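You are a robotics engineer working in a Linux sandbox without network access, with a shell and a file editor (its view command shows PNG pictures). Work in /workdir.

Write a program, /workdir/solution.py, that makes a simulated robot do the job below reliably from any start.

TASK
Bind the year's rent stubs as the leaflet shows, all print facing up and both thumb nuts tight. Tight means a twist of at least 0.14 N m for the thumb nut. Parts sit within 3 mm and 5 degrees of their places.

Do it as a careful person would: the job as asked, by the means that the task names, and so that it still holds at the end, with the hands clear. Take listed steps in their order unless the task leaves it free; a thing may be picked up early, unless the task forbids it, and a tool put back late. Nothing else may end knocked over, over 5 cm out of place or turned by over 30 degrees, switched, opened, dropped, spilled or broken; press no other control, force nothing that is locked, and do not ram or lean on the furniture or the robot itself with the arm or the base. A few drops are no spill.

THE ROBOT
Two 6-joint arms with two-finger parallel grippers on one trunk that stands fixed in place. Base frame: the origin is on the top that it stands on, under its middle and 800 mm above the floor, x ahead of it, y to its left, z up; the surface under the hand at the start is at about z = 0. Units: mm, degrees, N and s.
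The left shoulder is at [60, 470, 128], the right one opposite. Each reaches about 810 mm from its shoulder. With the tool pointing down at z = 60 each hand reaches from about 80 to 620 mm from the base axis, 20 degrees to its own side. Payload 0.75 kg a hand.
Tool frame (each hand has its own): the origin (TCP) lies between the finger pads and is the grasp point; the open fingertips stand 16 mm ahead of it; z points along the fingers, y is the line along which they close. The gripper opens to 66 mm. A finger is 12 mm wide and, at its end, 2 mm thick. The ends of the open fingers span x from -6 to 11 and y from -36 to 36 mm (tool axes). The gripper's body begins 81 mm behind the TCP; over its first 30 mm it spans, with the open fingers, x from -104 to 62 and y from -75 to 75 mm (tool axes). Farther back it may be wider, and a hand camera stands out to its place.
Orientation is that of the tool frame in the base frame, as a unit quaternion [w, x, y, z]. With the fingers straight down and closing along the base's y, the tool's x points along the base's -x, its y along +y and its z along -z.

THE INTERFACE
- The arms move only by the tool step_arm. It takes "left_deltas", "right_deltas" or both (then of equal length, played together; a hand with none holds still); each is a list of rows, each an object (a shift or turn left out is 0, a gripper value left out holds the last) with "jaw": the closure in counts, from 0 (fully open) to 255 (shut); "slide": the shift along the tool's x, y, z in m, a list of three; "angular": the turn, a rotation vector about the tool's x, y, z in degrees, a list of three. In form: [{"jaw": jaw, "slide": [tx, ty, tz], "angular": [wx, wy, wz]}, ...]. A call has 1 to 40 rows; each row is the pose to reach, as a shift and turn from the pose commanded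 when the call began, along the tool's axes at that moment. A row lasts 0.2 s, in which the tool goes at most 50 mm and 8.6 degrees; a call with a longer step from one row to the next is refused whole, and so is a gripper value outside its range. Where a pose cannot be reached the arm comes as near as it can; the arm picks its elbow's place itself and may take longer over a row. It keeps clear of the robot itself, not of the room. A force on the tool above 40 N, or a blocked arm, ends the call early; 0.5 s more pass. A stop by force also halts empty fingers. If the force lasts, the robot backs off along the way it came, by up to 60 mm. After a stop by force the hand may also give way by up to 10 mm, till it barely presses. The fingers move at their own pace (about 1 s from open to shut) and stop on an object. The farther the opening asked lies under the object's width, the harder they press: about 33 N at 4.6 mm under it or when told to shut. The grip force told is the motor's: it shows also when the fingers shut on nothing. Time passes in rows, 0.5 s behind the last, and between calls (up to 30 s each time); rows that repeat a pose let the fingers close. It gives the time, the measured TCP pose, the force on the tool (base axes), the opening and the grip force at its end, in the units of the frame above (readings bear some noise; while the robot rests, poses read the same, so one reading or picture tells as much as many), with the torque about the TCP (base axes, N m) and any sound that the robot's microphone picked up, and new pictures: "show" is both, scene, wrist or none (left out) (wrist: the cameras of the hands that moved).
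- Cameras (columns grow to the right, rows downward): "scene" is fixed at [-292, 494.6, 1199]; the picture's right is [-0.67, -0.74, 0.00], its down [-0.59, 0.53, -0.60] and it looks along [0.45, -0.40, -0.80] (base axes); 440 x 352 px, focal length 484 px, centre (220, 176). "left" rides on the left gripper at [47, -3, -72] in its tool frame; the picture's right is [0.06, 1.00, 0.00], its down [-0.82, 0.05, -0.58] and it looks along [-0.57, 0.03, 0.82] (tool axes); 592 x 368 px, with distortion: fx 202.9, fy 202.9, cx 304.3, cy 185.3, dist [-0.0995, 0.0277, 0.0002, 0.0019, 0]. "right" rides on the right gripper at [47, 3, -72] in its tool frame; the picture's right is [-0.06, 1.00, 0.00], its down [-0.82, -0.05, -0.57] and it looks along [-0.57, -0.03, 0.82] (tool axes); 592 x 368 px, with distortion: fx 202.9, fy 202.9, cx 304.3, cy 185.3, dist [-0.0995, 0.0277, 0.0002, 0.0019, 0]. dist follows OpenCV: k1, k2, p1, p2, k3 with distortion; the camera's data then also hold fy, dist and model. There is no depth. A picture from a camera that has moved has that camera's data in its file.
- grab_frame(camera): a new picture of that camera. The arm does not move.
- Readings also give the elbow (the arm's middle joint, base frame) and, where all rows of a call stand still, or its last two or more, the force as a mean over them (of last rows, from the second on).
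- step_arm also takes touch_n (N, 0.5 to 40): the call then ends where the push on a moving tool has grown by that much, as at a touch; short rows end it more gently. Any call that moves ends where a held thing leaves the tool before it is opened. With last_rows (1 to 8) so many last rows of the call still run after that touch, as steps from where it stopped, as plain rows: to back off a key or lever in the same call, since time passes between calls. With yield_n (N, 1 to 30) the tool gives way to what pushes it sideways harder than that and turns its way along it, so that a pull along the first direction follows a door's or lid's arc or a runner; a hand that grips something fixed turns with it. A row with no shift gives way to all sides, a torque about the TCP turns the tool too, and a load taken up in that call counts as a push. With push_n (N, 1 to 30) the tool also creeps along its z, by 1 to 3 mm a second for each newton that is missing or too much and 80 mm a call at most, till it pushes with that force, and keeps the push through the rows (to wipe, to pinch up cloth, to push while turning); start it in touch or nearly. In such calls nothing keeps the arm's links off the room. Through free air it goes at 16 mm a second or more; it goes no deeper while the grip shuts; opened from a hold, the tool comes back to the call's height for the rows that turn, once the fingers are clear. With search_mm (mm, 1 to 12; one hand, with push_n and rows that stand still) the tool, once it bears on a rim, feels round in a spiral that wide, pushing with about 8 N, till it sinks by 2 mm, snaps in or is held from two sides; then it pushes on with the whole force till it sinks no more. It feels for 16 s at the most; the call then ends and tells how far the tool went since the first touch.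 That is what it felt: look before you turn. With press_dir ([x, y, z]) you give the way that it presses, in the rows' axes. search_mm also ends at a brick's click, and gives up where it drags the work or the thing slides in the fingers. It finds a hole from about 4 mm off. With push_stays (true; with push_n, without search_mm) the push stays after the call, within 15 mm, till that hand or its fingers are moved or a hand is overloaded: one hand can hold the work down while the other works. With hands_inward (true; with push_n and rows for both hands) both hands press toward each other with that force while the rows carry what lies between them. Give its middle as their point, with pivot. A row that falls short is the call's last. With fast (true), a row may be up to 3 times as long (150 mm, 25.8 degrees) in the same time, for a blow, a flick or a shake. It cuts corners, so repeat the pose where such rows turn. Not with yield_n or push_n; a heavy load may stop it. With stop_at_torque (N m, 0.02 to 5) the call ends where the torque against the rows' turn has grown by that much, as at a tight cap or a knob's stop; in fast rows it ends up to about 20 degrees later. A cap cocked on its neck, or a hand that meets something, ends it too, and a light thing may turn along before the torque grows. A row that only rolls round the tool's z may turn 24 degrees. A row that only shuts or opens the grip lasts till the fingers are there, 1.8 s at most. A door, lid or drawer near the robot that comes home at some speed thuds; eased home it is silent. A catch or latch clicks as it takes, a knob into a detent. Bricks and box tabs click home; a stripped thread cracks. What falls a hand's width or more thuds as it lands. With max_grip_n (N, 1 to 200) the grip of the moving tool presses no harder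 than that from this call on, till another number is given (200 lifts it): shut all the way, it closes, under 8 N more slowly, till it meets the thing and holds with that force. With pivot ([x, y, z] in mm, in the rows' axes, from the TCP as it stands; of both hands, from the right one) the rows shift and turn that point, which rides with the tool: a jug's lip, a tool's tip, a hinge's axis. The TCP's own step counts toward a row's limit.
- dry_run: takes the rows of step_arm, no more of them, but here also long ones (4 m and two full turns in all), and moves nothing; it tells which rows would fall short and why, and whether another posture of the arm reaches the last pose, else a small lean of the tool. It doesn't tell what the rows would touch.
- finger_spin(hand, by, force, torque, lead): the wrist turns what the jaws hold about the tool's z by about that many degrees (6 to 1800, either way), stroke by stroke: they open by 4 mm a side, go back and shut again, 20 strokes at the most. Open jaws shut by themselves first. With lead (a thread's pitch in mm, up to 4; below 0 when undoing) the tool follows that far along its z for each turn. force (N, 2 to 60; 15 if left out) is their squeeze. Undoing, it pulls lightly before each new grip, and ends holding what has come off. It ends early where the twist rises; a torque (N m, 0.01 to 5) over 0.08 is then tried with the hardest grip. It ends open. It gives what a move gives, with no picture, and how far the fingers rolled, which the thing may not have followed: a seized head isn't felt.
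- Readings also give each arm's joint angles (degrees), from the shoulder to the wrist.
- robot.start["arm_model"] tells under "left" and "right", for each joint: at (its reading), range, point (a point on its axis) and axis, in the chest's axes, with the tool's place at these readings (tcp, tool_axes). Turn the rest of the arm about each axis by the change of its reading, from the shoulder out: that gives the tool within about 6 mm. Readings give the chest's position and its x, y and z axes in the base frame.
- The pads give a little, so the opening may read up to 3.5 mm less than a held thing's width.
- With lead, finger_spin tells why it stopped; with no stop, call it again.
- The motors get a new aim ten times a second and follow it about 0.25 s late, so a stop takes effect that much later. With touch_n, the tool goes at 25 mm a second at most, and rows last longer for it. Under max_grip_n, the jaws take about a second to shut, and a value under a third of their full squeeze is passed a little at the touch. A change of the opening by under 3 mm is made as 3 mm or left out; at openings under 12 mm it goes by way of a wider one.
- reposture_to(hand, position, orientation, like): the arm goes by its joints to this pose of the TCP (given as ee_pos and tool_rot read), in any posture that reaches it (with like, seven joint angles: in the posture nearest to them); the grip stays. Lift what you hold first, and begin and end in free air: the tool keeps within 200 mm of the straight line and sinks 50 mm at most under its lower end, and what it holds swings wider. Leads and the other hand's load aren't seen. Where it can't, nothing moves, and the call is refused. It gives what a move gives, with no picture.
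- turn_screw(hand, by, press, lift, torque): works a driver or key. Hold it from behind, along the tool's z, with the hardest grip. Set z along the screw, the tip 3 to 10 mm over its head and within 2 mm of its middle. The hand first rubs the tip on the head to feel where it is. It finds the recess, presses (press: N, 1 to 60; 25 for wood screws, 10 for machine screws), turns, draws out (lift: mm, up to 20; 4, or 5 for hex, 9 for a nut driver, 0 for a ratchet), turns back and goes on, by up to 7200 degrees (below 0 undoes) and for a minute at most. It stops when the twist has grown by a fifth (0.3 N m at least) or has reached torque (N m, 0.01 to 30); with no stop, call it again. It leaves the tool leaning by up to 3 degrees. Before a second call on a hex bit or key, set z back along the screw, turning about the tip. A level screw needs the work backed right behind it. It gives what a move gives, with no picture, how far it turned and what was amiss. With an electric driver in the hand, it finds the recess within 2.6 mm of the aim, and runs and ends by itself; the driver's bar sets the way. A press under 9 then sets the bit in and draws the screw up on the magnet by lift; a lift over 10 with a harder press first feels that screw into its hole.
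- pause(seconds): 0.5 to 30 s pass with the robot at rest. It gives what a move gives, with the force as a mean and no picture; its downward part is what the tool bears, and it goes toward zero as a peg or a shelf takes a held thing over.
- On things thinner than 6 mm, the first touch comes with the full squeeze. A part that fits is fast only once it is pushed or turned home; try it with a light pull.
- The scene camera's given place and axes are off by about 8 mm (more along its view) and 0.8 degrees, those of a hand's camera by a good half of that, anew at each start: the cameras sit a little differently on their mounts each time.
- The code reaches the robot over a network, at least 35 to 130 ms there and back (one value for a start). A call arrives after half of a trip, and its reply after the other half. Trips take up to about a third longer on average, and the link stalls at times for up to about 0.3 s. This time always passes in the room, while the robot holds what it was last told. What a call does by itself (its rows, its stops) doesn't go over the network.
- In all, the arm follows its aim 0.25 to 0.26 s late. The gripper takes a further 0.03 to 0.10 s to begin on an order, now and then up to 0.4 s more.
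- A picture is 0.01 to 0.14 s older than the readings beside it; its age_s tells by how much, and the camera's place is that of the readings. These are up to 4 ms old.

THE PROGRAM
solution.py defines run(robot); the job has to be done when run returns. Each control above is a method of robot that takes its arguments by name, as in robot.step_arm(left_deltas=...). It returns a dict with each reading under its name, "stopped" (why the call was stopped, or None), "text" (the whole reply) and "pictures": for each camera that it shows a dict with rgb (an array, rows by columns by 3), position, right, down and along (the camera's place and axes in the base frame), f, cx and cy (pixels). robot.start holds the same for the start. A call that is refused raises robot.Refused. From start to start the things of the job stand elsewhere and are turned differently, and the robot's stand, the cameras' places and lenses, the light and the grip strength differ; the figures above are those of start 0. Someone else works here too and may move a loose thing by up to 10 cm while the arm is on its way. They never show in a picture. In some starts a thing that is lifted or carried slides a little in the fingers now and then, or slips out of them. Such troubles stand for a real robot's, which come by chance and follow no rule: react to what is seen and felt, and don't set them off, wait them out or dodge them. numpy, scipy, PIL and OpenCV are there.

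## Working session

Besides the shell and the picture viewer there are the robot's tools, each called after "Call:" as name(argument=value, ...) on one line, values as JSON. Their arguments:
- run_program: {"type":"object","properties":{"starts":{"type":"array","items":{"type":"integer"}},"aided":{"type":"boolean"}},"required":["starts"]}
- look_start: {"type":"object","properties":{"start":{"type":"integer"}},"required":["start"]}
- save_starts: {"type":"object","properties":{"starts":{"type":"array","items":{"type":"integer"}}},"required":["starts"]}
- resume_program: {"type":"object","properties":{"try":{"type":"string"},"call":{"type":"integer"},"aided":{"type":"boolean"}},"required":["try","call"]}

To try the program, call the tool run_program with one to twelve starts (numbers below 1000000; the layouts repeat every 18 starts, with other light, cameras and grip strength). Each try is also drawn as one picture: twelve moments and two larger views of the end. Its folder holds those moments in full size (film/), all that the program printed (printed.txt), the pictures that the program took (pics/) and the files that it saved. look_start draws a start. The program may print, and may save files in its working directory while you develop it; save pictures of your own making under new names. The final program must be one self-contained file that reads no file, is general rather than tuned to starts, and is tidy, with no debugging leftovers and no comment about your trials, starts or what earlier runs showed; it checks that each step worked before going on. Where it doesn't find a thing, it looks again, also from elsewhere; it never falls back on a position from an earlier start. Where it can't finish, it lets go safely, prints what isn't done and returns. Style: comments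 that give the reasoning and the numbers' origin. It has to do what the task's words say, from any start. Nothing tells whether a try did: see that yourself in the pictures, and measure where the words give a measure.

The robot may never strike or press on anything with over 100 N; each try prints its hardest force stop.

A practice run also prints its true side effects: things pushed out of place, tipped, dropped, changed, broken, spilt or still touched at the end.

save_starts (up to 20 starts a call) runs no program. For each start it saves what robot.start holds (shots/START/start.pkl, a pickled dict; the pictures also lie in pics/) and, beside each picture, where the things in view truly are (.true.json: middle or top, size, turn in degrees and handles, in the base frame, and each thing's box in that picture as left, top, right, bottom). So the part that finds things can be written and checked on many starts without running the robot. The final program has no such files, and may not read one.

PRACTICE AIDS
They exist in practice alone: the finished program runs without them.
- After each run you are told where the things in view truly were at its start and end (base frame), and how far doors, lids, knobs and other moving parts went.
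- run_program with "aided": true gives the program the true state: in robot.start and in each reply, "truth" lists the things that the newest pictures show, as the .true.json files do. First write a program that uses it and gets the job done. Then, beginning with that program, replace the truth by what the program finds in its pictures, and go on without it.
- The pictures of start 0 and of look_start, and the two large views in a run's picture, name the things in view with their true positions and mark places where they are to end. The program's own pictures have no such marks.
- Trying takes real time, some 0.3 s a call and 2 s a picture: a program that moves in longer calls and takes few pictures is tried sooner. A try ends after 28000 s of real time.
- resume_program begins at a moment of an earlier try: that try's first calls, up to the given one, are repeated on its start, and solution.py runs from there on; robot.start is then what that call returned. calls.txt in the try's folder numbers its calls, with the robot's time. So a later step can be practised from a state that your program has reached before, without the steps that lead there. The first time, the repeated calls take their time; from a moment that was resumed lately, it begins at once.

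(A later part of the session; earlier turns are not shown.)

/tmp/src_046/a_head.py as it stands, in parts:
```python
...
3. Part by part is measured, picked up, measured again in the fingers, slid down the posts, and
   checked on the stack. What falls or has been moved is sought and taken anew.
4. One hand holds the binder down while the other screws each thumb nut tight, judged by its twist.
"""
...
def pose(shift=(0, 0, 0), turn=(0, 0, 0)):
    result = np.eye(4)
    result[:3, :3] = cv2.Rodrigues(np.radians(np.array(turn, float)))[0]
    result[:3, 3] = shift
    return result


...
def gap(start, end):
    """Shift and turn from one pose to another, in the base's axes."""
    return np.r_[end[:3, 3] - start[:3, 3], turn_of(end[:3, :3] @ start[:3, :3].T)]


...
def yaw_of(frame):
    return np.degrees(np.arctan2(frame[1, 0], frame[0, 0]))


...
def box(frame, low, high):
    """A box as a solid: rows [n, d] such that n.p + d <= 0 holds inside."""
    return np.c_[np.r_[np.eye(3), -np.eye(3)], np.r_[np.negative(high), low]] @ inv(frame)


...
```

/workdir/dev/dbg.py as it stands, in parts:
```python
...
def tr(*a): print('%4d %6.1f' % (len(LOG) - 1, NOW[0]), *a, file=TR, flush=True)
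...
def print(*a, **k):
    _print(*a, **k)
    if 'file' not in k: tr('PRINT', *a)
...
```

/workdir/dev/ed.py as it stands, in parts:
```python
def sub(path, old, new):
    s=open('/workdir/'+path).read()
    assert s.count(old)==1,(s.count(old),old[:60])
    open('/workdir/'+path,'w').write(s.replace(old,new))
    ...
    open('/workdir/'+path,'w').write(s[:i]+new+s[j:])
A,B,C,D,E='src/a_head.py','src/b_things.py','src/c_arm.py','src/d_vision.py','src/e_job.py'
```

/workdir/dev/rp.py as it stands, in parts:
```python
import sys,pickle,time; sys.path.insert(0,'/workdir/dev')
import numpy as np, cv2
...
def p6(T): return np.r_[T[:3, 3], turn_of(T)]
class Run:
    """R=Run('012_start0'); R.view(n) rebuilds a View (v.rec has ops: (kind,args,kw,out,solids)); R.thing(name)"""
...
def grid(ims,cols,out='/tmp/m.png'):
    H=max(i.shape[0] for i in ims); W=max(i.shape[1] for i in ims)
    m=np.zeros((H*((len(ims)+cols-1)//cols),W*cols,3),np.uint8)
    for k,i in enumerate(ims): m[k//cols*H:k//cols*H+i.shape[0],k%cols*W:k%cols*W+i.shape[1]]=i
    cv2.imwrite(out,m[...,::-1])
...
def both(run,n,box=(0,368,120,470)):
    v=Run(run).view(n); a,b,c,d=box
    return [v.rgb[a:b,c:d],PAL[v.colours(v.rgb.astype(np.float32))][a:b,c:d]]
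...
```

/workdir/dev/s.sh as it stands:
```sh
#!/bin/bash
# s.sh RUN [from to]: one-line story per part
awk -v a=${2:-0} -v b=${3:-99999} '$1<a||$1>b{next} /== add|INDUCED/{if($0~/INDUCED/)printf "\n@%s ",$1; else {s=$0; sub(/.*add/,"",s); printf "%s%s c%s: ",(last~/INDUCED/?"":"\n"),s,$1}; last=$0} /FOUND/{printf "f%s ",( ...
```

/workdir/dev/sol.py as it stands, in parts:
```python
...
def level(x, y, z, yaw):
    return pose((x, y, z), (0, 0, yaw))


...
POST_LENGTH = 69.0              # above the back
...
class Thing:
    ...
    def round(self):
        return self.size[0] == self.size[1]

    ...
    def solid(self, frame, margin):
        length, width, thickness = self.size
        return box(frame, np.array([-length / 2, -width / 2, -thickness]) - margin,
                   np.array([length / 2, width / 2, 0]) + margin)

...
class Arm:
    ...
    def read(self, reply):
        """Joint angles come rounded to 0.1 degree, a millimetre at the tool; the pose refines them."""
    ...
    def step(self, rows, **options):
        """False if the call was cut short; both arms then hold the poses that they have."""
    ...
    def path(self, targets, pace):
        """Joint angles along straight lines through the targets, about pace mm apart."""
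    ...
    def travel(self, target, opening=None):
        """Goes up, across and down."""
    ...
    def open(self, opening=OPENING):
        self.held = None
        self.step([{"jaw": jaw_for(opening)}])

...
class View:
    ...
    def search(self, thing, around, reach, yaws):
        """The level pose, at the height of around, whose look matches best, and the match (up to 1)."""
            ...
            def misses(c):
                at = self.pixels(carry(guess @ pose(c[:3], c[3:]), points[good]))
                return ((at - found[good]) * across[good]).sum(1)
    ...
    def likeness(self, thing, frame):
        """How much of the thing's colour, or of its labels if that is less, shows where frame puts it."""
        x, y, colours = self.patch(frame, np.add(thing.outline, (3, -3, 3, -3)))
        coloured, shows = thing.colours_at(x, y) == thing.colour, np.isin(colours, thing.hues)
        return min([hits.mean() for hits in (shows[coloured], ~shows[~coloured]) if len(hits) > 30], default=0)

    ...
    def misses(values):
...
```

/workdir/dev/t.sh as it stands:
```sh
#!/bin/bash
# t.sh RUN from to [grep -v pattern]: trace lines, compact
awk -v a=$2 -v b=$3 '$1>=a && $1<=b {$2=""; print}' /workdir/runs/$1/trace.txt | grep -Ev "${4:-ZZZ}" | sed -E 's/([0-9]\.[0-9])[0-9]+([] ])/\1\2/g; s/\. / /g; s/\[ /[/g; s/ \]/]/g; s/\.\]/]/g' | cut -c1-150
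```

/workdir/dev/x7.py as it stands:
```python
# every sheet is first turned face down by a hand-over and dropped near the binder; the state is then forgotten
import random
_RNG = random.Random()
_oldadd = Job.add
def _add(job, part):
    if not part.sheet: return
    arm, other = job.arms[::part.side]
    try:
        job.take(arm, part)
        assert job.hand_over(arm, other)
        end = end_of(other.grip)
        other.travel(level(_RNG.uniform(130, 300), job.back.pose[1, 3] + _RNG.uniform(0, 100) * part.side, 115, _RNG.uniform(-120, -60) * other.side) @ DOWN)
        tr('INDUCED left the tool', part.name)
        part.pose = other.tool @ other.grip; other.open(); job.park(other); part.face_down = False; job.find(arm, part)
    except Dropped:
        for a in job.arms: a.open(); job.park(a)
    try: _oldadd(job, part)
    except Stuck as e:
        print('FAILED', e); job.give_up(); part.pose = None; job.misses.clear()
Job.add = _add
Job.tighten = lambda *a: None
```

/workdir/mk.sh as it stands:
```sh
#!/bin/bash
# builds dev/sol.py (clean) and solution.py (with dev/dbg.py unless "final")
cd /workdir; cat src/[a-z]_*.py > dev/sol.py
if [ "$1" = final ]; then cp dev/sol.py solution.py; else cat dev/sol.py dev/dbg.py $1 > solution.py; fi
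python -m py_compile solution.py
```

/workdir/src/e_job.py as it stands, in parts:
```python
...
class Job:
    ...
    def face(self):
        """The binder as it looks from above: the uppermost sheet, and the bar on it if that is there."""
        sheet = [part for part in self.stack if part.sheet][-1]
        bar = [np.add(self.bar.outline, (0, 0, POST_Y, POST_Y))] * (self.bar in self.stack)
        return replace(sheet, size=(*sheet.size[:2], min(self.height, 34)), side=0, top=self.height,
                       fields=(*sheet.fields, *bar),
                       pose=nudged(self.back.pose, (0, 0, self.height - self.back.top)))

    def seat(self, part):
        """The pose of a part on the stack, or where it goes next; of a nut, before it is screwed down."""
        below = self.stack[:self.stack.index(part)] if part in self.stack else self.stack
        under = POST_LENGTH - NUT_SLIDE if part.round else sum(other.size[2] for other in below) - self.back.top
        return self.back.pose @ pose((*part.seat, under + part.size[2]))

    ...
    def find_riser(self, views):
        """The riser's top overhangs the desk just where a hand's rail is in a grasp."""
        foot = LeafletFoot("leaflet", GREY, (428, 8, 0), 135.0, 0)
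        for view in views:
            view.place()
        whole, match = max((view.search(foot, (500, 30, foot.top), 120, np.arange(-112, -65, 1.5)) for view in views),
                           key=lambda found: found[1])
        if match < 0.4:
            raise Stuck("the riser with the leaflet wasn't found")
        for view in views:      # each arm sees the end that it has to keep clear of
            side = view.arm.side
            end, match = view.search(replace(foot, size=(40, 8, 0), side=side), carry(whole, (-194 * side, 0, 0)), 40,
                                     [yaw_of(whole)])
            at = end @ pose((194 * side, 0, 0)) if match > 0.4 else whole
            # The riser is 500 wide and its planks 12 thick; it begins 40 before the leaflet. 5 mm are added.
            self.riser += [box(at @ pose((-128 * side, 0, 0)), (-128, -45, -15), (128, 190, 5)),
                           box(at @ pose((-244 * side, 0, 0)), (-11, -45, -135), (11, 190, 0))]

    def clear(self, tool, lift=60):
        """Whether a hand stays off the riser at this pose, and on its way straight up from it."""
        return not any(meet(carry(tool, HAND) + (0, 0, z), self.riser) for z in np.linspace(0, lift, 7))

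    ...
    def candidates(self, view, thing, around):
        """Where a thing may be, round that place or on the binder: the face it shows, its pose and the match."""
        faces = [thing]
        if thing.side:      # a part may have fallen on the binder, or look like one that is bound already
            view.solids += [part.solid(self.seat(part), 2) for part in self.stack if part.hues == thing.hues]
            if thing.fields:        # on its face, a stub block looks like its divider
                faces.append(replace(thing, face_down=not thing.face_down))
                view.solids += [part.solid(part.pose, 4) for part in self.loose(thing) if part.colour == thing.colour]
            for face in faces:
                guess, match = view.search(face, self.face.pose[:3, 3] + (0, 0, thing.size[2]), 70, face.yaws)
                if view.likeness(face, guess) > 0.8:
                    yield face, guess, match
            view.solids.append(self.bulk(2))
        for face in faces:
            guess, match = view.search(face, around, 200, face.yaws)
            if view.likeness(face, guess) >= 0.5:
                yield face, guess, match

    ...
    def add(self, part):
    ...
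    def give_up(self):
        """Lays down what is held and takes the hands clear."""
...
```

View /tmp/m.png

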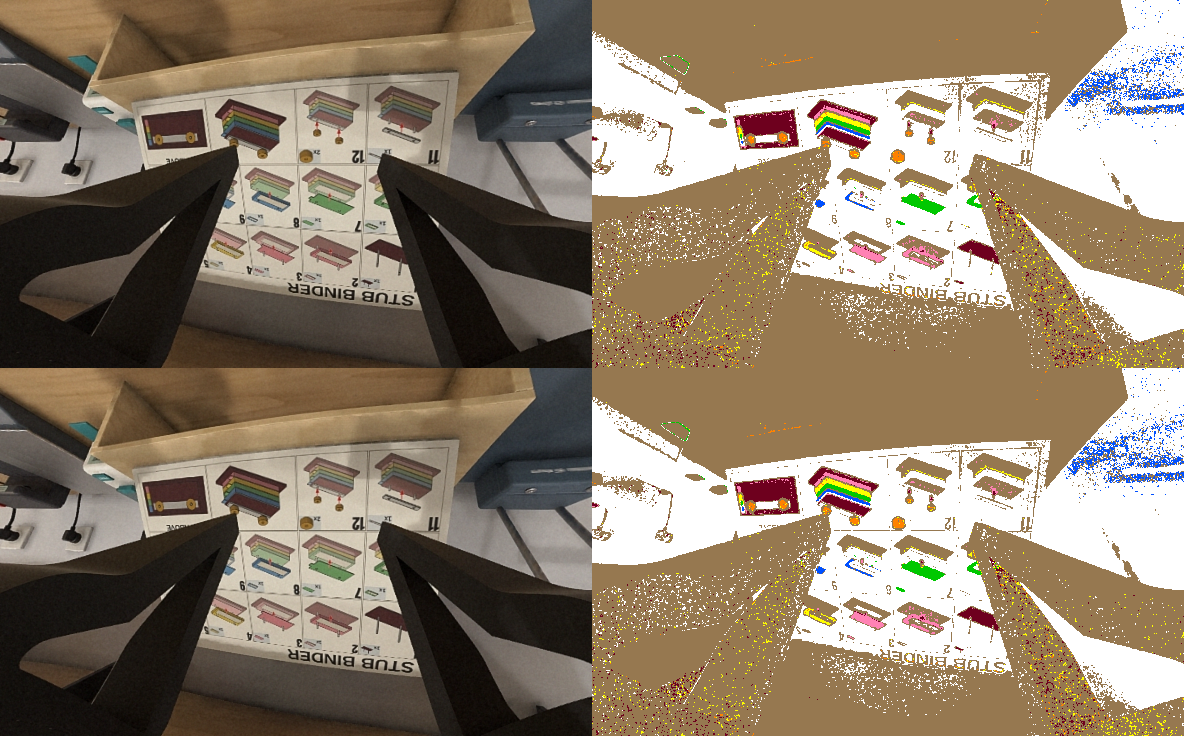

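```bash
cd /workdir && cp -r src /tmp/src_049 && cat dev/ed.py && python - <<'E'
p='src/e_job.py'; s=open(p).read()
old=s[s.index("        for view in views:      # each arm sees the end"):s.index("    def clear(self")]
new='''        ends = {}
        for view in views:      # each arm sees the end that it has to keep clear of
            side = view.arm.side
            guess = whole @ pose((-194 * side, 0, 0))
            end, match = view.search(replace(foot, size=(40, 8, 0), side=side), guess[:3, 3], 40, [yaw_of(whole)])
            ends[side] = end if match > 0.4 else guess
        # A shadow may cut an end short, so what the two lack of the leaflet's width is added to both.
        lack = max(0, 2 * 194 - norm(gap(*ends.values())[:2]))
        for side, end in ends.items():
            at = end @ pose(((194 - lack) * side, 0, 0))
            # The riser is 500 wide and its planks 12 thick; it begins 40 before the leaflet. 5 mm are added.
            self.riser += [box(at @ pose((-128 * side, 0, 0)), (-128, -45, -15), (128, 190, 5)),
                           box(at @ pose((-244 * side, 0, 0)), (-11, -45, -135), (11, 190, 0))]

'''
s=s.replace(old,new); open(p,'w').write(s)
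p='src/a_head.py'; s=open(p).read()
s=s.replace("""   checked on the stack. What falls or has been moved is sought and taken anew.
""","""   checked on the stack. What falls or has been moved is sought and taken anew; if it has landed
   on its print, one hand passes it to the other, which turns it over.
""")
open(p,'w').write(s)
E
./mk.sh dev/x7.py
```

```text
def sub(path, old, new):
    s=open('/workdir/'+path).read()
    assert s.count(old)==1,(s.count(old),old[:60])
    open('/workdir/'+path,'w').write(s.replace(old,new))
def between(path, a, b, new):
    """replaces from a up to (not including) b; b None = end"""
    s=open('/workdir/'+path).read()
    assert s.count(a)==1,(s.count(a),a)
    i=s.index(a); j=len(s) if b is None else s.index(b,i+1)
    open('/workdir/'+path,'w').write(s[:i]+new+s[j:])
A,B,C,D,E='src/a_head.py','src/b_things.py','src/c_arm.py','src/d_vision.py','src/e_job.py'
```

```bash
cd /workdir && python - <<'E'
import sys; sys.path.insert(0,'dev')
from ed import *
sub(E,"box(at @ pose((-128 * side, 0, 0)), (-128, -45, -15), (128, 190, 5))","box(at @ pose((-116 * side, 0, 0)), (-140, -45, -15), (140, 190, 5))")
E
./mk.sh dev/x7.py
```

```text
(no output)
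```

Call:
run_program(starts=[62,66])

```text
start 62: the program ran to its end; ended at 1755 s after 894 calls; force stops 0; side effects: none; picture: runs/050_start62/film.png
truly, at the start (base frame, mm): binder back middle [232.0, -30.0, 37.0], turned -159.0 degrees; stub block middle [273.0, 318.0, 14.0], turned -76.0 degrees; divider middle [426.0, -304.0, 16.0], turned -68.0 degrees; stub block middle [227.0, 166.0, 14.0], turned -76.0 degrees; divider middle [299.0, -208.0, 16.0], turned -68.0 degrees; stub block middle [307.0, 187.0, 14.0], turned -76.0 degrees; divider middle [376.0, -177.0, 16.0], turned -68.0 degrees; stub block middle [193.0, 298.0, 14.0], turned -76.0 degrees; divider middle [349.0, -335.0, 16.0], turned -68.0 degrees; binder cover middle [220.0, -235.0, 17.0], turned -68.0 degrees; clamp bar middle [112.0, 277.0, 17.0], turned -76.0 degrees; thumb nut middle [137.0, 180.0, 15.0], turned -76.0 degrees; thumb nut middle [151.0, 127.0, 15.0], turned -76.0 degrees; binder leaflet middle [547.0, 85.0, 268.0], turned -74.0 degrees; leaflet riser middle [529.0, 80.0, 68.0], turned -74.0 degrees; divider board middle [323.0, -269.0, 8.0], turned -68.0 degrees
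truly, at the end (base frame, mm): binder back middle [204.0, -40.0, 37.0], turned -71.0 degrees; stub block middle [204.0, -41.0, 12.0], turned -72.0 degrees; stub block middle [204.0, -39.0, 24.0], turned -71.0 degrees; divider middle [193.0, -72.0, 30.0], turned -98.0 degrees; stub block middle [204.0, -39.0, 37.0], turned -71.0 degrees; divider middle [205.0, -44.0, 43.0], turned -72.0 degrees; stub block middle [203.0, -39.0, 49.0], turned -72.0 degrees; divider middle [205.0, -45.0, 56.0], turned -71.0 degrees; binder cover middle [204.0, -40.0, 58.0], turned -71.0 degrees; clamp bar middle [112.0, 278.0, 17.0], turned -76.0 degrees; thumb nut middle [137.0, 181.0, 15.0], turned -76.0 degrees; thumb nut middle [151.0, 127.0, 15.0], turned -76.0 degrees; stub board middle [210.0, 230.0, 8.0], turned -76.0 degrees; divider board middle [340.0, -293.0, 8.0], turned -65.0 degrees; punch waste drawer middle [384.0, 503.0, 12.0], slid to 0.0 (shut 0.0, open 120.0); receipt pad middle [361.0, -571.0, 3.0], turned -73.0 degrees
truly, parts that move: punch waste drawer slides from 0 (shut) to 120 (open) mm: 0 at the start, 0 to 0 on the way, 0 at the end; postage label printer print button slides from 0 (shut) to 2 (open) mm: -0 at the start, -0 to -0 on the way, -0 at the end
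FAILED the yellow divider couldn't be brought over the posts
The stubs are bound and both thumb nuts are tight.
cpu 88

start 66: the program ran to its end; ended at 1657 s after 838 calls; force stops 0; side effects: none; picture: runs/050_start66/film.png
truly, at the start (base frame, mm): binder back middle [296.0, -22.0, 37.0], turned -96.0 degrees; stub block middle [345.0, 306.0, 14.0], turned -83.0 degrees; divider middle [417.0, -321.0, 16.0], turned -79.0 degrees; stub block middle [278.0, 161.0, 14.0], turned -83.0 degrees; divider middle [309.0, -204.0, 16.0], turned -79.0 degrees; stub block middle [361.0, 171.0, 14.0], turned -83.0 degrees; divider middle [390.0, -187.0, 16.0], turned -79.0 degrees; stub block middle [262.0, 297.0, 14.0], turned -83.0 degrees; divider middle [336.0, -337.0, 16.0], turned -79.0 degrees; binder cover middle [227.0, -216.0, 17.0], turned -79.0 degrees; clamp bar middle [180.0, 287.0, 17.0], turned -83.0 degrees; thumb nut middle [192.0, 187.0, 15.0], turned -83.0 degrees; thumb nut middle [216.0, 136.0, 15.0], turned -79.0 degrees; stub board middle [271.0, 227.0, 8.0], turned -83.0 degrees; binder leaflet middle [617.0, 33.0, 268.0], turned -81.0 degrees; divider board middle [322.0, -268.0, 8.0], turned -79.0 degrees
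truly, at the end (base frame, mm): binder back middle [202.0, -31.0, 37.0], turned -82.0 degrees; stub block middle [202.0, -32.0, 12.0], turned -81.0 degrees; divider middle [203.0, -36.0, 18.0], turned -82.0 degrees; stub block middle [201.0, -31.0, 24.0], turned -82.0 degrees; divider middle [202.0, -37.0, 30.0], turned -81.0 degrees; stub block middle [201.0, -31.0, 37.0], turned -82.0 degrees; divider middle [203.0, -36.0, 43.0], turned -82.0 degrees; stub block middle [201.0, -31.0, 49.0], turned -81.0 degrees; divider middle [202.0, -35.0, 56.0], turned -82.0 degrees; binder cover middle [201.0, -31.0, 58.0], turned -82.0 degrees; clamp bar middle [180.0, 287.0, 17.0], turned -83.0 degrees; thumb nut middle [192.0, 187.0, 15.0], turned -83.0 degrees; thumb nut middle [216.0, 136.0, 15.0], turned -83.0 degrees; stub board middle [271.0, 227.0, 8.0], turned -83.0 degrees; divider board middle [322.0, -268.0, 8.0], turned -79.0 degrees; receipt pad middle [315.0, -586.0, 3.0], turned -80.0 degrees
truly, parts that move: punch lever turns from 0 (shut) to 60 (open) degrees: -0 at the start, -0 to -0 on the way, -0 at the end; postage label printer print button slides from 0 (shut) to 2 (open) mm: -0 at the start, -0 to -0 on the way, -0 at the end; punch waste drawer slides from 0 (shut) to 120 (open) mm: 0 at the start, 0 to 0 on the way, 0 at the end
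The stubs are bound and both thumb nuts are tight.
cpu 59
```

```bash
cd /workdir && dev/s.sh 050_start62 | cut -c1-420; dev/s.sh 050_start66 | cut -c1-300
```

```text
fetch si si c sh c HAND 
@104 f  ['pink stub block'] c108: c thr119 IN1 c HAND 
@168 f  ['pink divider'] c172: c sh c sh c HAND thr226 IN1 c HAND 
@271 fdn  ['yellow stub block'] c275: c HAND thr305 IN1 c HAND 
@349 f0  ['yellow divider'] c363: f0 f0 f0 f0 f0 f0 f0 f0 f0 f0 FAILED473 draw sh c HAND 
@517 fdn  ['green stub block'] c521: c HAND thr549 IN1 c HAND 
@599 f  ['green divider'] c603: c HAND thr634 IN1 c HAND 
@679 fdn  ['blue stub block'] c683: c HAND thr708 IN1 c HAND 
@754 f  ['blue divider'] c758: c thr770 DROP f c thr799 IN1 c HAND 
@845 f  ['cover'] c849: c thr862 rub rub IN1 
fetch si si c sh c HAND 
@102 f  ['pink stub block'] c106: c thr117 m IN1 c HAND 
@172 f  ['pink divider'] c176: c si c HAND thr214 m IN1 c HAND 
@266 fdn  ['yellow stub block'] c270: c sh c HAND thr309 IN1 c HAND 
@355 f  ['yellow divider'] c359: c sh c HAND thr400 IN1 c HAND 
@443 fdn  ['green stub block'] c447: c sh c HAND thr490 IN1 c HAND 
@532 f  ['green divider'] c536: c HAND thr568 IN1 c HAND 
@613 fdn  ['blue stub block'] c617: c HAND thr645 IN1 c HAND 
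@691 f  ['blue divider'] c695: c HAND thr724 IN1 c HAND 
@769 fdn  ['cover'] c773: c sh c sh c HAND thr825 IN1 
```

```bash
cd /workdir && python -c "
import sys; sys.path.insert(0,'dev')
from rp import *
grid([at('050_start62',c,box=(0,368,100,500)) for c in (353,357,359)],3)
"; dev/t.sh 050_start62 172 215 | grep -v "move\|==" | cut -c1-200
```

```text
172  v43 search pink divider [164.7 -105.3 114] match 0.85
172  v43 search pink divider [164.8 -104.1 114] match 0.87
172  FOUND pink divider [164.8 -104.1 114] up
174  SPOT v44 pink divider True down [163.7 -101.4 5.2] yaw -67 tilt [-0 9] share 0.68
176  SPOT v45 pink divider True down [163.7 -101.2 4.7] yaw 113 tilt [0 -7] share 0.64
176  CHOICE (array([-52.78, -0 , 11.18, -15.69, 0 , 179.3]), array([19.43, -46.07, -0]))
184  shut 47.1 5.2
187  SPOT v46 pink divider True down [162.3 -101.5 1.8] yaw -70 tilt [0 -0] share 0.78
187  CHOICE (array([50 , -0 , 10.9, 0 , 0 , 180]), array([17.29, -46.92, 0]))
195  shut 51.6 9.5
199  SPOT v47 pink divider True down [183.1 -142.7 8.9] yaw 112 tilt [-1 -0] share 0.66
199  CHOICE (array([-12 , 0 , 10.9, 0 , -0 , 180]), array([-0., 0., 0]))
207  shut 51.3 10.2
209  v48 fit pink divider z 40.1 d [0.4 -0.0 0.1 0.2 0.4 0.1] share 0.76
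211  v49 fit pink divider z 239.9 d [0.3 -0.0 0.4 -0.4 -0 -0.0] share 0.94
214  v50 fit pink divider z 240.3 d [-1.6 0.4 -0.0 -1.2 -0.2 -0.3] share 0.82
214  v50 fit pink divider z 240.3 d [1.9 -0.3 -0.1 0.3 0.2 -0.3] share 0.92
```

View /tmp/m.png

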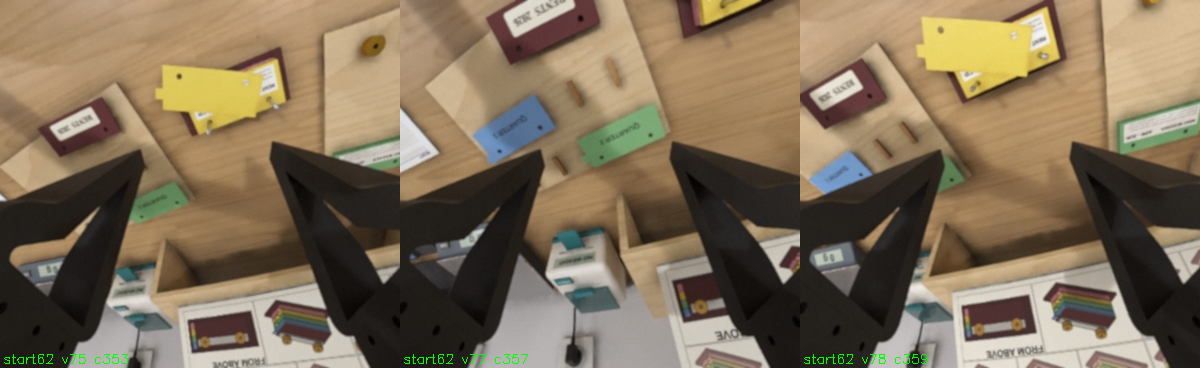

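```bash
cd /workdir && cat > dev/ontop.py <<'E'
import sys,glob; sys.path.insert(0,'/workdir/dev')
from rp import *
for f in sorted(glob.glob('/workdir/runs/0[45]*_*/log.pkl')):
    run=f.split('/')[-2]
    try: R=Run(run)
    except Exception as e: continue
    k=0
    for n,r in enumerate(R.V):
        if not r['ops'] or 'divider' not in str(r['ops'][0][1][0]) or not r['by'].startswith('look<find'): continue
        thing=R.thing(r['ops'][0][1][0]); job=R.job
        if job.parts.index(thing)!=r['stack']-1: continue
        k+=1
        if run=='050_start62' and 8<k<55: continue
        job.stack=[job.back]+job.parts[:r['stack']-1]; job.back.pose=r['back']
        out=[]
        for mask in (job.stack,job.stack[:-1]):
            v=R.view(n); v.solids+=[p.solid(job.seat(p),2) for p in mask if p.hues==thing.hues]
            g,m=v.search(thing,job.face.pose[:3,3]+(0,0,1.6),70,thing.yaws)
            out.append('%s m%.2f l%.2f'%(p6(inv(job.back.pose)@g)[[0,1,5]].round(),m,v.likeness(thing,g)))
        print(run,n,thing.name,*out,sep=' | ')
E
python dev/ontop.py
```

```text
043_start43 | 69 | blue divider | [-17.  70. -49.] m0.17 l0.00 | [-17.  70. -49.] m0.17 l0.00
043_start43 | 74 | blue divider | [  2.  -2. 179.] m0.35 l0.00 | [ -0.  -2. 179.] m0.30 l0.30
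043_start43 | 84 | blue divider | [ 0.  0. -1.] m0.44 l0.00 | [ 2. -0. -1.] m0.96 l0.98
043_start43 | 85 | blue divider | [ 0.  0. -1.] m0.43 l0.00 | [ 2. -0. -1.] m0.94 l0.98
043_start43 | 86 | blue divider | [-24.  14.  -7.] m0.18 l0.00 | [-24.  14.  -7.] m0.18 l0.00
043_start43 | 87 | blue divider | [ 0.  0. -1.] m0.44 l0.00 | [ 0.  0. -1.] m0.95 l0.99
043_start43 | 88 | blue divider | [12.  8. -7.] m0.19 l0.86 | [12. -0.  5.] m0.28 l0.96
043_start43 | 89 | blue divider | [-0. -2. -1.] m0.31 l0.00 | [-0. -2. -1.] m0.54 l1.00
043_start43 | 90 | blue divider | [ 0.  0. -1.] m0.43 l0.00 | [ 2. -0. -1.] m0.94 l0.98
043_start43 | 91 | blue divider | [-24.  12.  -7.] m0.17 l0.00 | [-24.  12.  -7.] m0.17 l0.00
043_start43 | 92 | blue divider | [ 0.  0. -1.] m0.44 l0.00 | [ 2.  2. -1.] m0.91 l0.99
043_start43 | 93 | blue divider | [12.  8. -7.] m0.18 l0.89 | [12. -0.  5.] m0.27 l0.97
043_start43 | 94 | blue divider | [-0. -2. -1.] m0.31 l0.00 | [-0. -2. -1.] m0.55 l1.00
043_start43 | 95 | blue divider | [-6.  0. -1.] m0.40 l1.00 | [ -2.   2. 179.] m0.86 l0.98
043_start43 | 96 | blue divider | [-34.  18.   5.] m0.17 l0.00 | [-34.  18.   5.] m0.17 l0.00
043_start43 | 97 | blue divider | [-2.  2. -1.] m0.41 l0.00 | [-2.  0. -1.] m0.94 l0.99
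043_start43 | 98 | blue divider | [ 3. 64. 47.] m0.18 l0.00 | [ 3. 64. 47.] m0.18 l0.00
043_start43 | 99 | blue divider | [  2.  -2. 179.] m0.25 l0.00 | [ -0.  -2. 179.] m0.48 l1.00
043_start43 | 100 | blue divider | [ 0.  0. -1.] m0.43 l0.00 | [ 2. -0. -1.] m0.95 l0.98
043_start43 | 101 | blue divider | [-30.  14.  -7.] m0.17 l0.00 | [-30.  14.  -7.] m0.17 l0.00
043_start43 | 102 | blue divider | [ 0.  0. -1.] m0.44 l0.00 | [ 0.  0. -1.] m0.94 l0.99
043_start43 | 103 | blue divider | [12.  8. -7.] m0.19 l0.87 | [12. -0.  5.] m0.28 l0.96
043_start43 | 104 | blue divider | [-0. -2. -1.] m0.31 l0.00 | [-0. -2. -1.] m0.54 l1.00
043_start43 | 105 | blue divider | [-6.  0. -1.] m0.40 l1.00 | [  0.   2. 179.] m0.86 l0.98
043_start43 | 106 | blue divider | [-32.  18.   5.] m0.17 l0.00 | [-32.  18.   5.] m0.17 l0.00
043_start43 | 107 | blue divider | [-2.  2. -1.] m0.39 l0.00 | [-2.  2. -1.] m0.92 l0.98
043_start43 | 108 | blue divider | [-1. 60. 47.] m0.18 l0.00 | [-1. 60. 47.] m0.18 l0.00
043_start43 | 109 | blue divider | [  2.  -2. 179.] m0.25 l0.00 | [ -0.  -2. 179.] m0.49 l1.00
043_start43 | 110 | blue divider | [ 0.  0. -1.] m0.43 l0.00 | [ 2. -0. -1.] m0.92 l0.98
043_start43 | 111 | blue divider | [-24.  12.  -7.] m0.17 l0.00 | [-24.  12.  -7.] m0.17 l0.00
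043_start43 | 112 | blue divider | [ 0.  0. -1.] m0.44 l0.00 | [ 0.  0. -1.] m0.95 l0.99
043_start43 | 113 | blue divider | [10.  2. -1.] m0.19 l1.00 | [12.  8. -7.] m0.28 l0.94
043_start43 | 114 | blue divider | [-0. -2. -1.] m0.30 l0.00 | [ 2. -4.  5.] m0.53 l0.96
043_start43 | 115 | blue divider | [-6.  0. -1.] m0.40 l1.00 | [  0.   2. 179.] m0.86 l0.98
043_start43 | 116 | blue divider | [-32.  16.   5.] m0.18 l0.00 | [-32.  16.   5.] m0.18 l0.00
043_start43 | 117 | blue divider | [-2.  2. -1.] m0.40 l0.00 | [-2.  2. -1.] m0.93 l0.99
043_start43 | 118 | blue divider | [ 5. 64. 47.] m0.18 l0.00 | [ 5. 64. 47.] m0.18 l0.00
043_start43 | 119 | blue divider | [  2.  -2. 179.] m0.25 l0.00 | [ -0.  -2. 179.] m0.49 l1.00
043_start43 | 120 | blue divider | [ 0.  0. -1.] m0.43 l0.00 | [ 2. -0. -1.] m0.95 l0.98
043_start43 | 121 | blue divider | [-26.  14.  -7.] m0.18 l0.00 | [-26.  14.  -7.] m0.18 l0.00
043_start43 | 122 | blue divider | [ 0.  0. -1.] m0.44 l0.00 | [ 0.  0. -1.] m0.95 l0.99
043_start43 | 123 | blue divider | [10.  2. -1.] m0.18 l1.00 | [12. -0.  5.] m0.27 l0.97
043_start43 | 124 | blue divider | [-0. -2. -1.] m0.31 l0.00 | [-0. -2. -1.] m0.54 l1.00
043_start43 | 125 | blue divider | [-6.  0. -1.] m0.41 l1.00 | [  0.   2. 179.] m0.86 l0.98
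043_start43 | 126 | blue divider | [-30.  18.   5.] m0.17 l0.00 | [-30.  18.   5.] m0.17 l0.00
043_start43 | 127 | blue divider | [-2.  2. -1.] m0.41 l0.00 | [-2.  2. -1.] m0.94 l0.99
043_start43 | 128 | blue divider | [ 9. 70. 47.] m0.18 l0.00 | [ 9. 70. 47.] m0.18 l0.00
043_start43 | 129 | blue divider | [  2.  -2. 179.] m0.25 l0.00 | [ -0.  -2. 179.] m0.47 l1.00
044_start50 | 48 | yellow divider | [   4.    1. -177.] m0.39 l0.00 | [ 2. 14.  3.] m0.36 l0.43
045_start61 | 46 | yellow divider | [  4.  -0. 179.] m0.43 l0.00 | [  4.  -0. 179.] m0.43 l0.39
048_start64 | 63 | pink divider | [  62.  -55. -173.] m0.87 l0.98 | [  62.  -55. -173.] m0.85 l0.98
048_start64 | 133 | yellow divider | [44. 66. 13.] m0.74 l0.89 | [44. 66. 13.] m0.73 l0.89
048_start64 | 185 | green divider | [ 58. -75. -35.] m0.42 l0.64 | [ 64. -75. -47.] m0.45 l0.65
048_start64 | 189 | green divider | [ 29. -65. -47.] m0.71 l0.96 | [ 29. -65. 133.] m0.83 l0.96
048_start67 | 44 | pink divider | [ 76.  55. -11.] m0.81 l0.94 | [ 76.  55. -11.] m0.81 l0.94
048_start67 | 92 | yellow divider | [ 63. -75.   0.] m0.67 l0.84 | [ 63. -75.   0.] m0.67 l0.84
048_start67 | 126 | green divider | [ 74.  41. 175.] m0.66 l0.88 | [68. 40.  7.] m0.67 l0.87
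048_start67 | 129 | green divider | [ 75.  55. 163.] m0.45 l0.64 | [ 75.  55. 163.] m0.45 l0.64
048_start67 | 178 | blue divider | [  -0.    0. -178.] m0.37 l0.00 | [ 73.  30. 176.] m0.44 l0.67
049_start60 | 41 | pink divider | [ 45. -39.  28.] m0.76 l0.97 | [ 45. -39.  28.] m0.85 l0.97
049_start60 | 63 | yellow divider | [ 73. -45.  46.] m0.84 l0.97 | [ 73. -45.  46.] m0.84 l0.97
049_start60 | 92 | green divider | [  2.   0. 178.] m0.42 l0.00 | [  4.   0. 178.] m0.37 l0.38
049_start60 | 110 | blue divider | [  8.   1. 178.] m0.42 l1.00 | [  8.   1. 178.] m0.35 l0.37
049_start62 | 42 | pink divider | [ 32. -29.  30.] m0.70 l1.00 | [ 32. -29.  30.] m0.87 l1.00
049_start62 | 43 | pink divider | [ 36. -31.  30.] m0.65 l1.00 | [ 34. -30.  30.] m0.77 l0.99
049_start62 | 44 | pink divider | [ 64. -10. 150.] m0.18 l0.64 | [ 17.   7. 168.] m0.21 l0.93
049_start62 | 45 | pink divider | [ 33. -28.  30.] m0.49 l1.00 | [ 34. -30.  30.] m0.67 l0.99
049_start62 | 46 | pink divider | [ 42.  -7. -18.] m0.30 l0.85 | [ 40.   2. 144.] m0.48 l0.79
049_start62 | 47 | pink divider | [ 36. -33.  30.] m0.67 l1.00 | [ 34. -32.  30.] m0.79 l1.00
049_start62 | 68 | yellow divider | [ 39. -61.   6.] m0.86 l0.98 | [ 39. -61.   6.] m0.86 l0.98
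049_start62 | 100 | green divider | [ 47. -79.  35.] m0.72 l0.80 | [ 48. -77.  35.] m0.72 l0.82
049_start62 | 128 | blue divider | [ 44. -87.   5.] m0.59 l0.72 | [ 44. -87.   5.] m0.59 l0.72
049_start63 | 48 | pink divider | [  6.   1. 180.] m0.37 l1.00 | [  4.   0. 180.] m0.37 l0.37
049_start63 | 68 | yellow divider | [   6.    3. -180.] m0.28 l0.00 | [   6.   21. -180.] m0.34 l0.43
049_start63 | 90 | green divider | [ 31. -67.  -1.] m0.66 l0.75 | [ 31. -67.  -1.] m0.66 l0.75
049_start63 | 121 | blue divider | [   4.   -2. -180.] m0.39 l0.00 | [ 4. -4.  0.] m0.40 l0.38
049_start65 | 42 | pink divider | [ 56. -25. -43.] m0.37 l0.95 | [ 62. -21. -55.] m0.37 l0.76
049_start65 | 60 | yellow divider | [ 57. -13. -43.] m0.37 l0.84 | [ 57.  -9. -49.] m0.43 l0.69
049_start65 | 79 | green divider | [  69.  -12. -145.] m0.40 l0.72 | [  69.  -12. -145.] m0.41 l0.66
049_start65 | 105 | blue divider | [  2.  -4. 179.] m0.33 l0.00 | [ 67. -28. 119.] m0.29 l0.51
050_start62 | 43 | pink divider | [  50.  -60. -174.] m0.85 l0.97 | [  48.  -61. -174.] m0.85 l0.99
050_start62 | 75 | yellow divider | [ 32. -24. -25.] m0.46 l0.94 | [ 23. -19. -25.] m0.67 l0.99
050_start62 | 76 | yellow divider | [ 32. -24. -25.] m0.48 l0.94 | [ 23. -19. -25.] m0.67 l0.99
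050_start62 | 77 | yellow divider | [-60.  29. -25.] m0.17 l0.00 | [  0.  13. -13.] m0.20 l0.75
050_start62 | 78 | yellow divider | [ 32. -24. -25.] m0.48 l0.93 | [ 23. -19. -25.] m0.70 l0.99
050_start62 | 79 | yellow divider | [ 41. -10. 131.] m0.28 l0.75 | [ 34.  -5. -31.] m0.47 l0.86
050_start62 | 80 | yellow divider | [ 33. -26. -25.] m0.46 l0.93 | [ 24. -21. -25.] m0.61 l0.99
050_start62 | 81 | yellow divider | [ 32. -24. -25.] m0.48 l0.94 | [ 23. -19. -25.] m0.67 l0.99
050_start62 | 128 | yellow divider | [ 23. -19. -25.] m0.36 l0.99 | [ 21. -18. -25.] m0.64 l0.99
050_start62 | 129 | yellow divider | [  39.   46. -151.] m0.17 l0.00 | [  39.   46. -151.] m0.17 l0.00
050_start62 | 130 | yellow divider | [ 29. -25. -25.] m0.47 l0.93 | [ 21. -20. -25.] m0.69 l0.99
050_start66 | 46 | pink divider | [ 58. -79. -26.] m0.41 l0.67 | [ 60. -79. 154.] m0.41 l0.68
050_start66 | 83 | yellow divider | [ 62. -65.  -2.] m0.65 l0.83 | [ 62. -65.  -2.] m0.65 l0.83
050_start66 | 117 | green divider | [ 78.  51. -14.] m0.69 l0.84 | [ 78.  51. -14.] m0.70 l0.84
050_start66 | 148 | blue divider | [ 59. -78. -15.] m0.51 l0.61 | [ 59. -78. -15.] m0.51 l0.61
```

```bash
cd /workdir && python - <<'E'
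import sys; sys.path.insert(0,'dev')
from ed import *
sub(E,"""        if thing.side:      # a part may have fallen on the binder, or look like one that is bound already
            view.solids += [part.solid(self.seat(part), 2) for part in self.stack if part.hues == thing.hues]
            if thing.fields:        # on its face, a stub block looks like its divider
""","""        if thing.side:      # a part may have fallen on the binder, or look like one that is bound already
            if not thing.tab:       # a divider is told from the block under it by that one's label
                view.solids += [part.solid(self.seat(part), 2) for part in self.stack if part.hues == thing.hues]
            if thing.fields:        # on its face, a stub block looks like its divider
""")
E
cat dev/res.py; dev/t.sh 050_start62 345 365 | cut -c1-150 | grep -v search
```

```text
# res.py RUN[:stagecount] ... -> dev/resume.py with the states; prints the call numbers
import sys,pickle,base64,zlib; sys.path.insert(0,'/workdir/dev')
out={}
for a in sys.argv[1:]:
    run,k,*c=a.split(':'); L,V,S=pickle.load(open(f'/workdir/runs/{run}/log.pkl','rb'))
    t,(name,call,blob)=list(S.items())[int(k)]
    if c: name,call='fasten',int(c[0]); t=L[call][2]['time_s']
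    rep=L[call][2]
    out[(t,tuple(rep['left_ee_pos']+rep['right_ee_pos']))]=(name,call,blob,L[0][2]); print(run,name,'call',call,'t',t)
open('/workdir/dev/resume.py','w').write('import base64,zlib\nRESUME=pickle.loads(zlib.decompress(base64.b64decode(%r)))\n'%base64.b64encode(zlib.compress(pickle.dumps(out))))
346  move r [239 -79 240] err [0.0 1.6 1.5 0.1 0.2 0.0] F [2.9, 4.6, -2.2] w 66.0
347  move r [220 -300 180] err [0.6 0.9 -1.4 0.0 0.2 0.0] F [-2.6, -3.1, -3.1] w 66.0
349  move l [215 -47 115] err [1.1 1.8 -1.1 0.1 -0.0 0.1] F [1.0, -0.8, 2.2] w 51.6
349  INDUCED left the tool yellow divider
351  move l [220 300 180] err [0.2 0.9 1.0 0.0 0.2 -0] F [3.2, -5.1, 1.2] w 65.7
351  == find ['right', 'yellow divider']
352  move r [200 -75 220] err [-0.2 -1.1 -0.7 -0.1 0.0 0.1] F [-1.8, -8.0, -3.5] w 66.0
354  move r [210 -200 220] err [-0.0 1.2 -0.0 -0.1 0.1 0.0] F [1.5, 6.0, 2.8] w 66.0
356  move r [320 -200 220] err [0.2 0.9 -0.2 -0.2 0.3 -0.0] F [-5.9, -4.2, -3.6] w 66.0
358  move r [250 -40 220] err [-0.6 -0.4 1.7 0.1 -0.0 -0.0] F [-4.4, -10.1, -4.5] w 66.0
360  move r [260 -340 220] err [-0.2 1.0 1.8 0.0 -0.1 0.1] F [3.8, 3.7, 1.9] w 66.0
362  move r [140 -160 220] err [-1.8 0.2 -0.9 -0.2 0.2 -0.1] F [-0.6, -5.7, -3.9] w 66.0
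363  FOUND yellow divider None up
363  == add ['yellow divider']
363  == take ['right', 'yellow divider']
363  == find ['right', 'yellow divider']
364  move r [210 -200 220] err [-0.6 0.4 -1.1 -0.1 0.1 -0.0] F [3.1, 6.8, 3.4] w 66.0
```

```bash
cd /workdir && cat dev/x2.py; cat > dev/x8.py <<'E'

# every divider (and the cover) is let fall over the binder, beside its place
import random
_RNG = random.Random()
_DONE = set()
_oldthread = Job.thread
def _thread(job, arm, part, aims):
    if (part.tab or part.name == 'cover') and part.name not in _DONE:
        _DONE.add(part.name)
        at = job.back.pose @ level(_RNG.uniform(-25, 25), _RNG.uniform(-22, -3), POST_LENGTH + 8, _RNG.uniform(-20, 20))
        arm.travel(at @ inv(arm.grip))
        tr('INDUCED left the tool', part.name)
        arm.step([{"jaw": 0}])
        raise Dropped
    return _oldthread(job, arm, part, aims)
Job.thread = _thread
_oldadd = Job.add
def _add(job, part):
    if not part.sheet: return
    try: _oldadd(job, part)
    except Stuck as e:
        print('FAILED', e); job.give_up(); part.pose = None; job.misses.clear()
Job.add = _add
Job.tighten = lambda *a: None
E
./mk.sh dev/x8.py
```

```text
# induced drops
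import random
_RNG = random.Random(); _DUE = {}; _DONE = set()
_oldthread = Job.thread
def _thread(job, arm, part, aims):
    if part.name not in _DONE: _DUE[part.name] = [None] * (_RNG.random() < 0.5) + [_RNG.uniform(0.3, 1.0)]
    return _oldthread(job, arm, part, aims)
Job.thread = _thread
_oldstep = Arm.step
def _step(arm, rows, **o):
    if arm.held and _DUE.get(arm.held.name) and len(rows) > 5 and (share := _DUE[arm.held.name].pop(0)):
        name = arm.held.name; k = max(1, int(share * len(rows)) - 2); _DONE.add(name)
        rows = [dict(r) for r in (rows + [rows[-1]] * 2)[:k + 2]]; rows[k]['jaw'] = jaw_for(arm.held.size[1] + 8)
        tr('induced: held thing left the tool', name, k)
        arm.call("step_arm", **{arm.name + "_deltas": rows})
        arm.aim, arm.aim_known = arm.aim_for(arm.q, 0), False
        raise Dropped
    return _oldstep(arm, rows, **o)
Arm.step = _step
_oldadd = Job.add
def _add(job, part):
    try: _oldadd(job, part)
    except Stuck as e:
        print('FAILED', e); raise
Job.add = _add
Job.tighten = lambda *a: None
```

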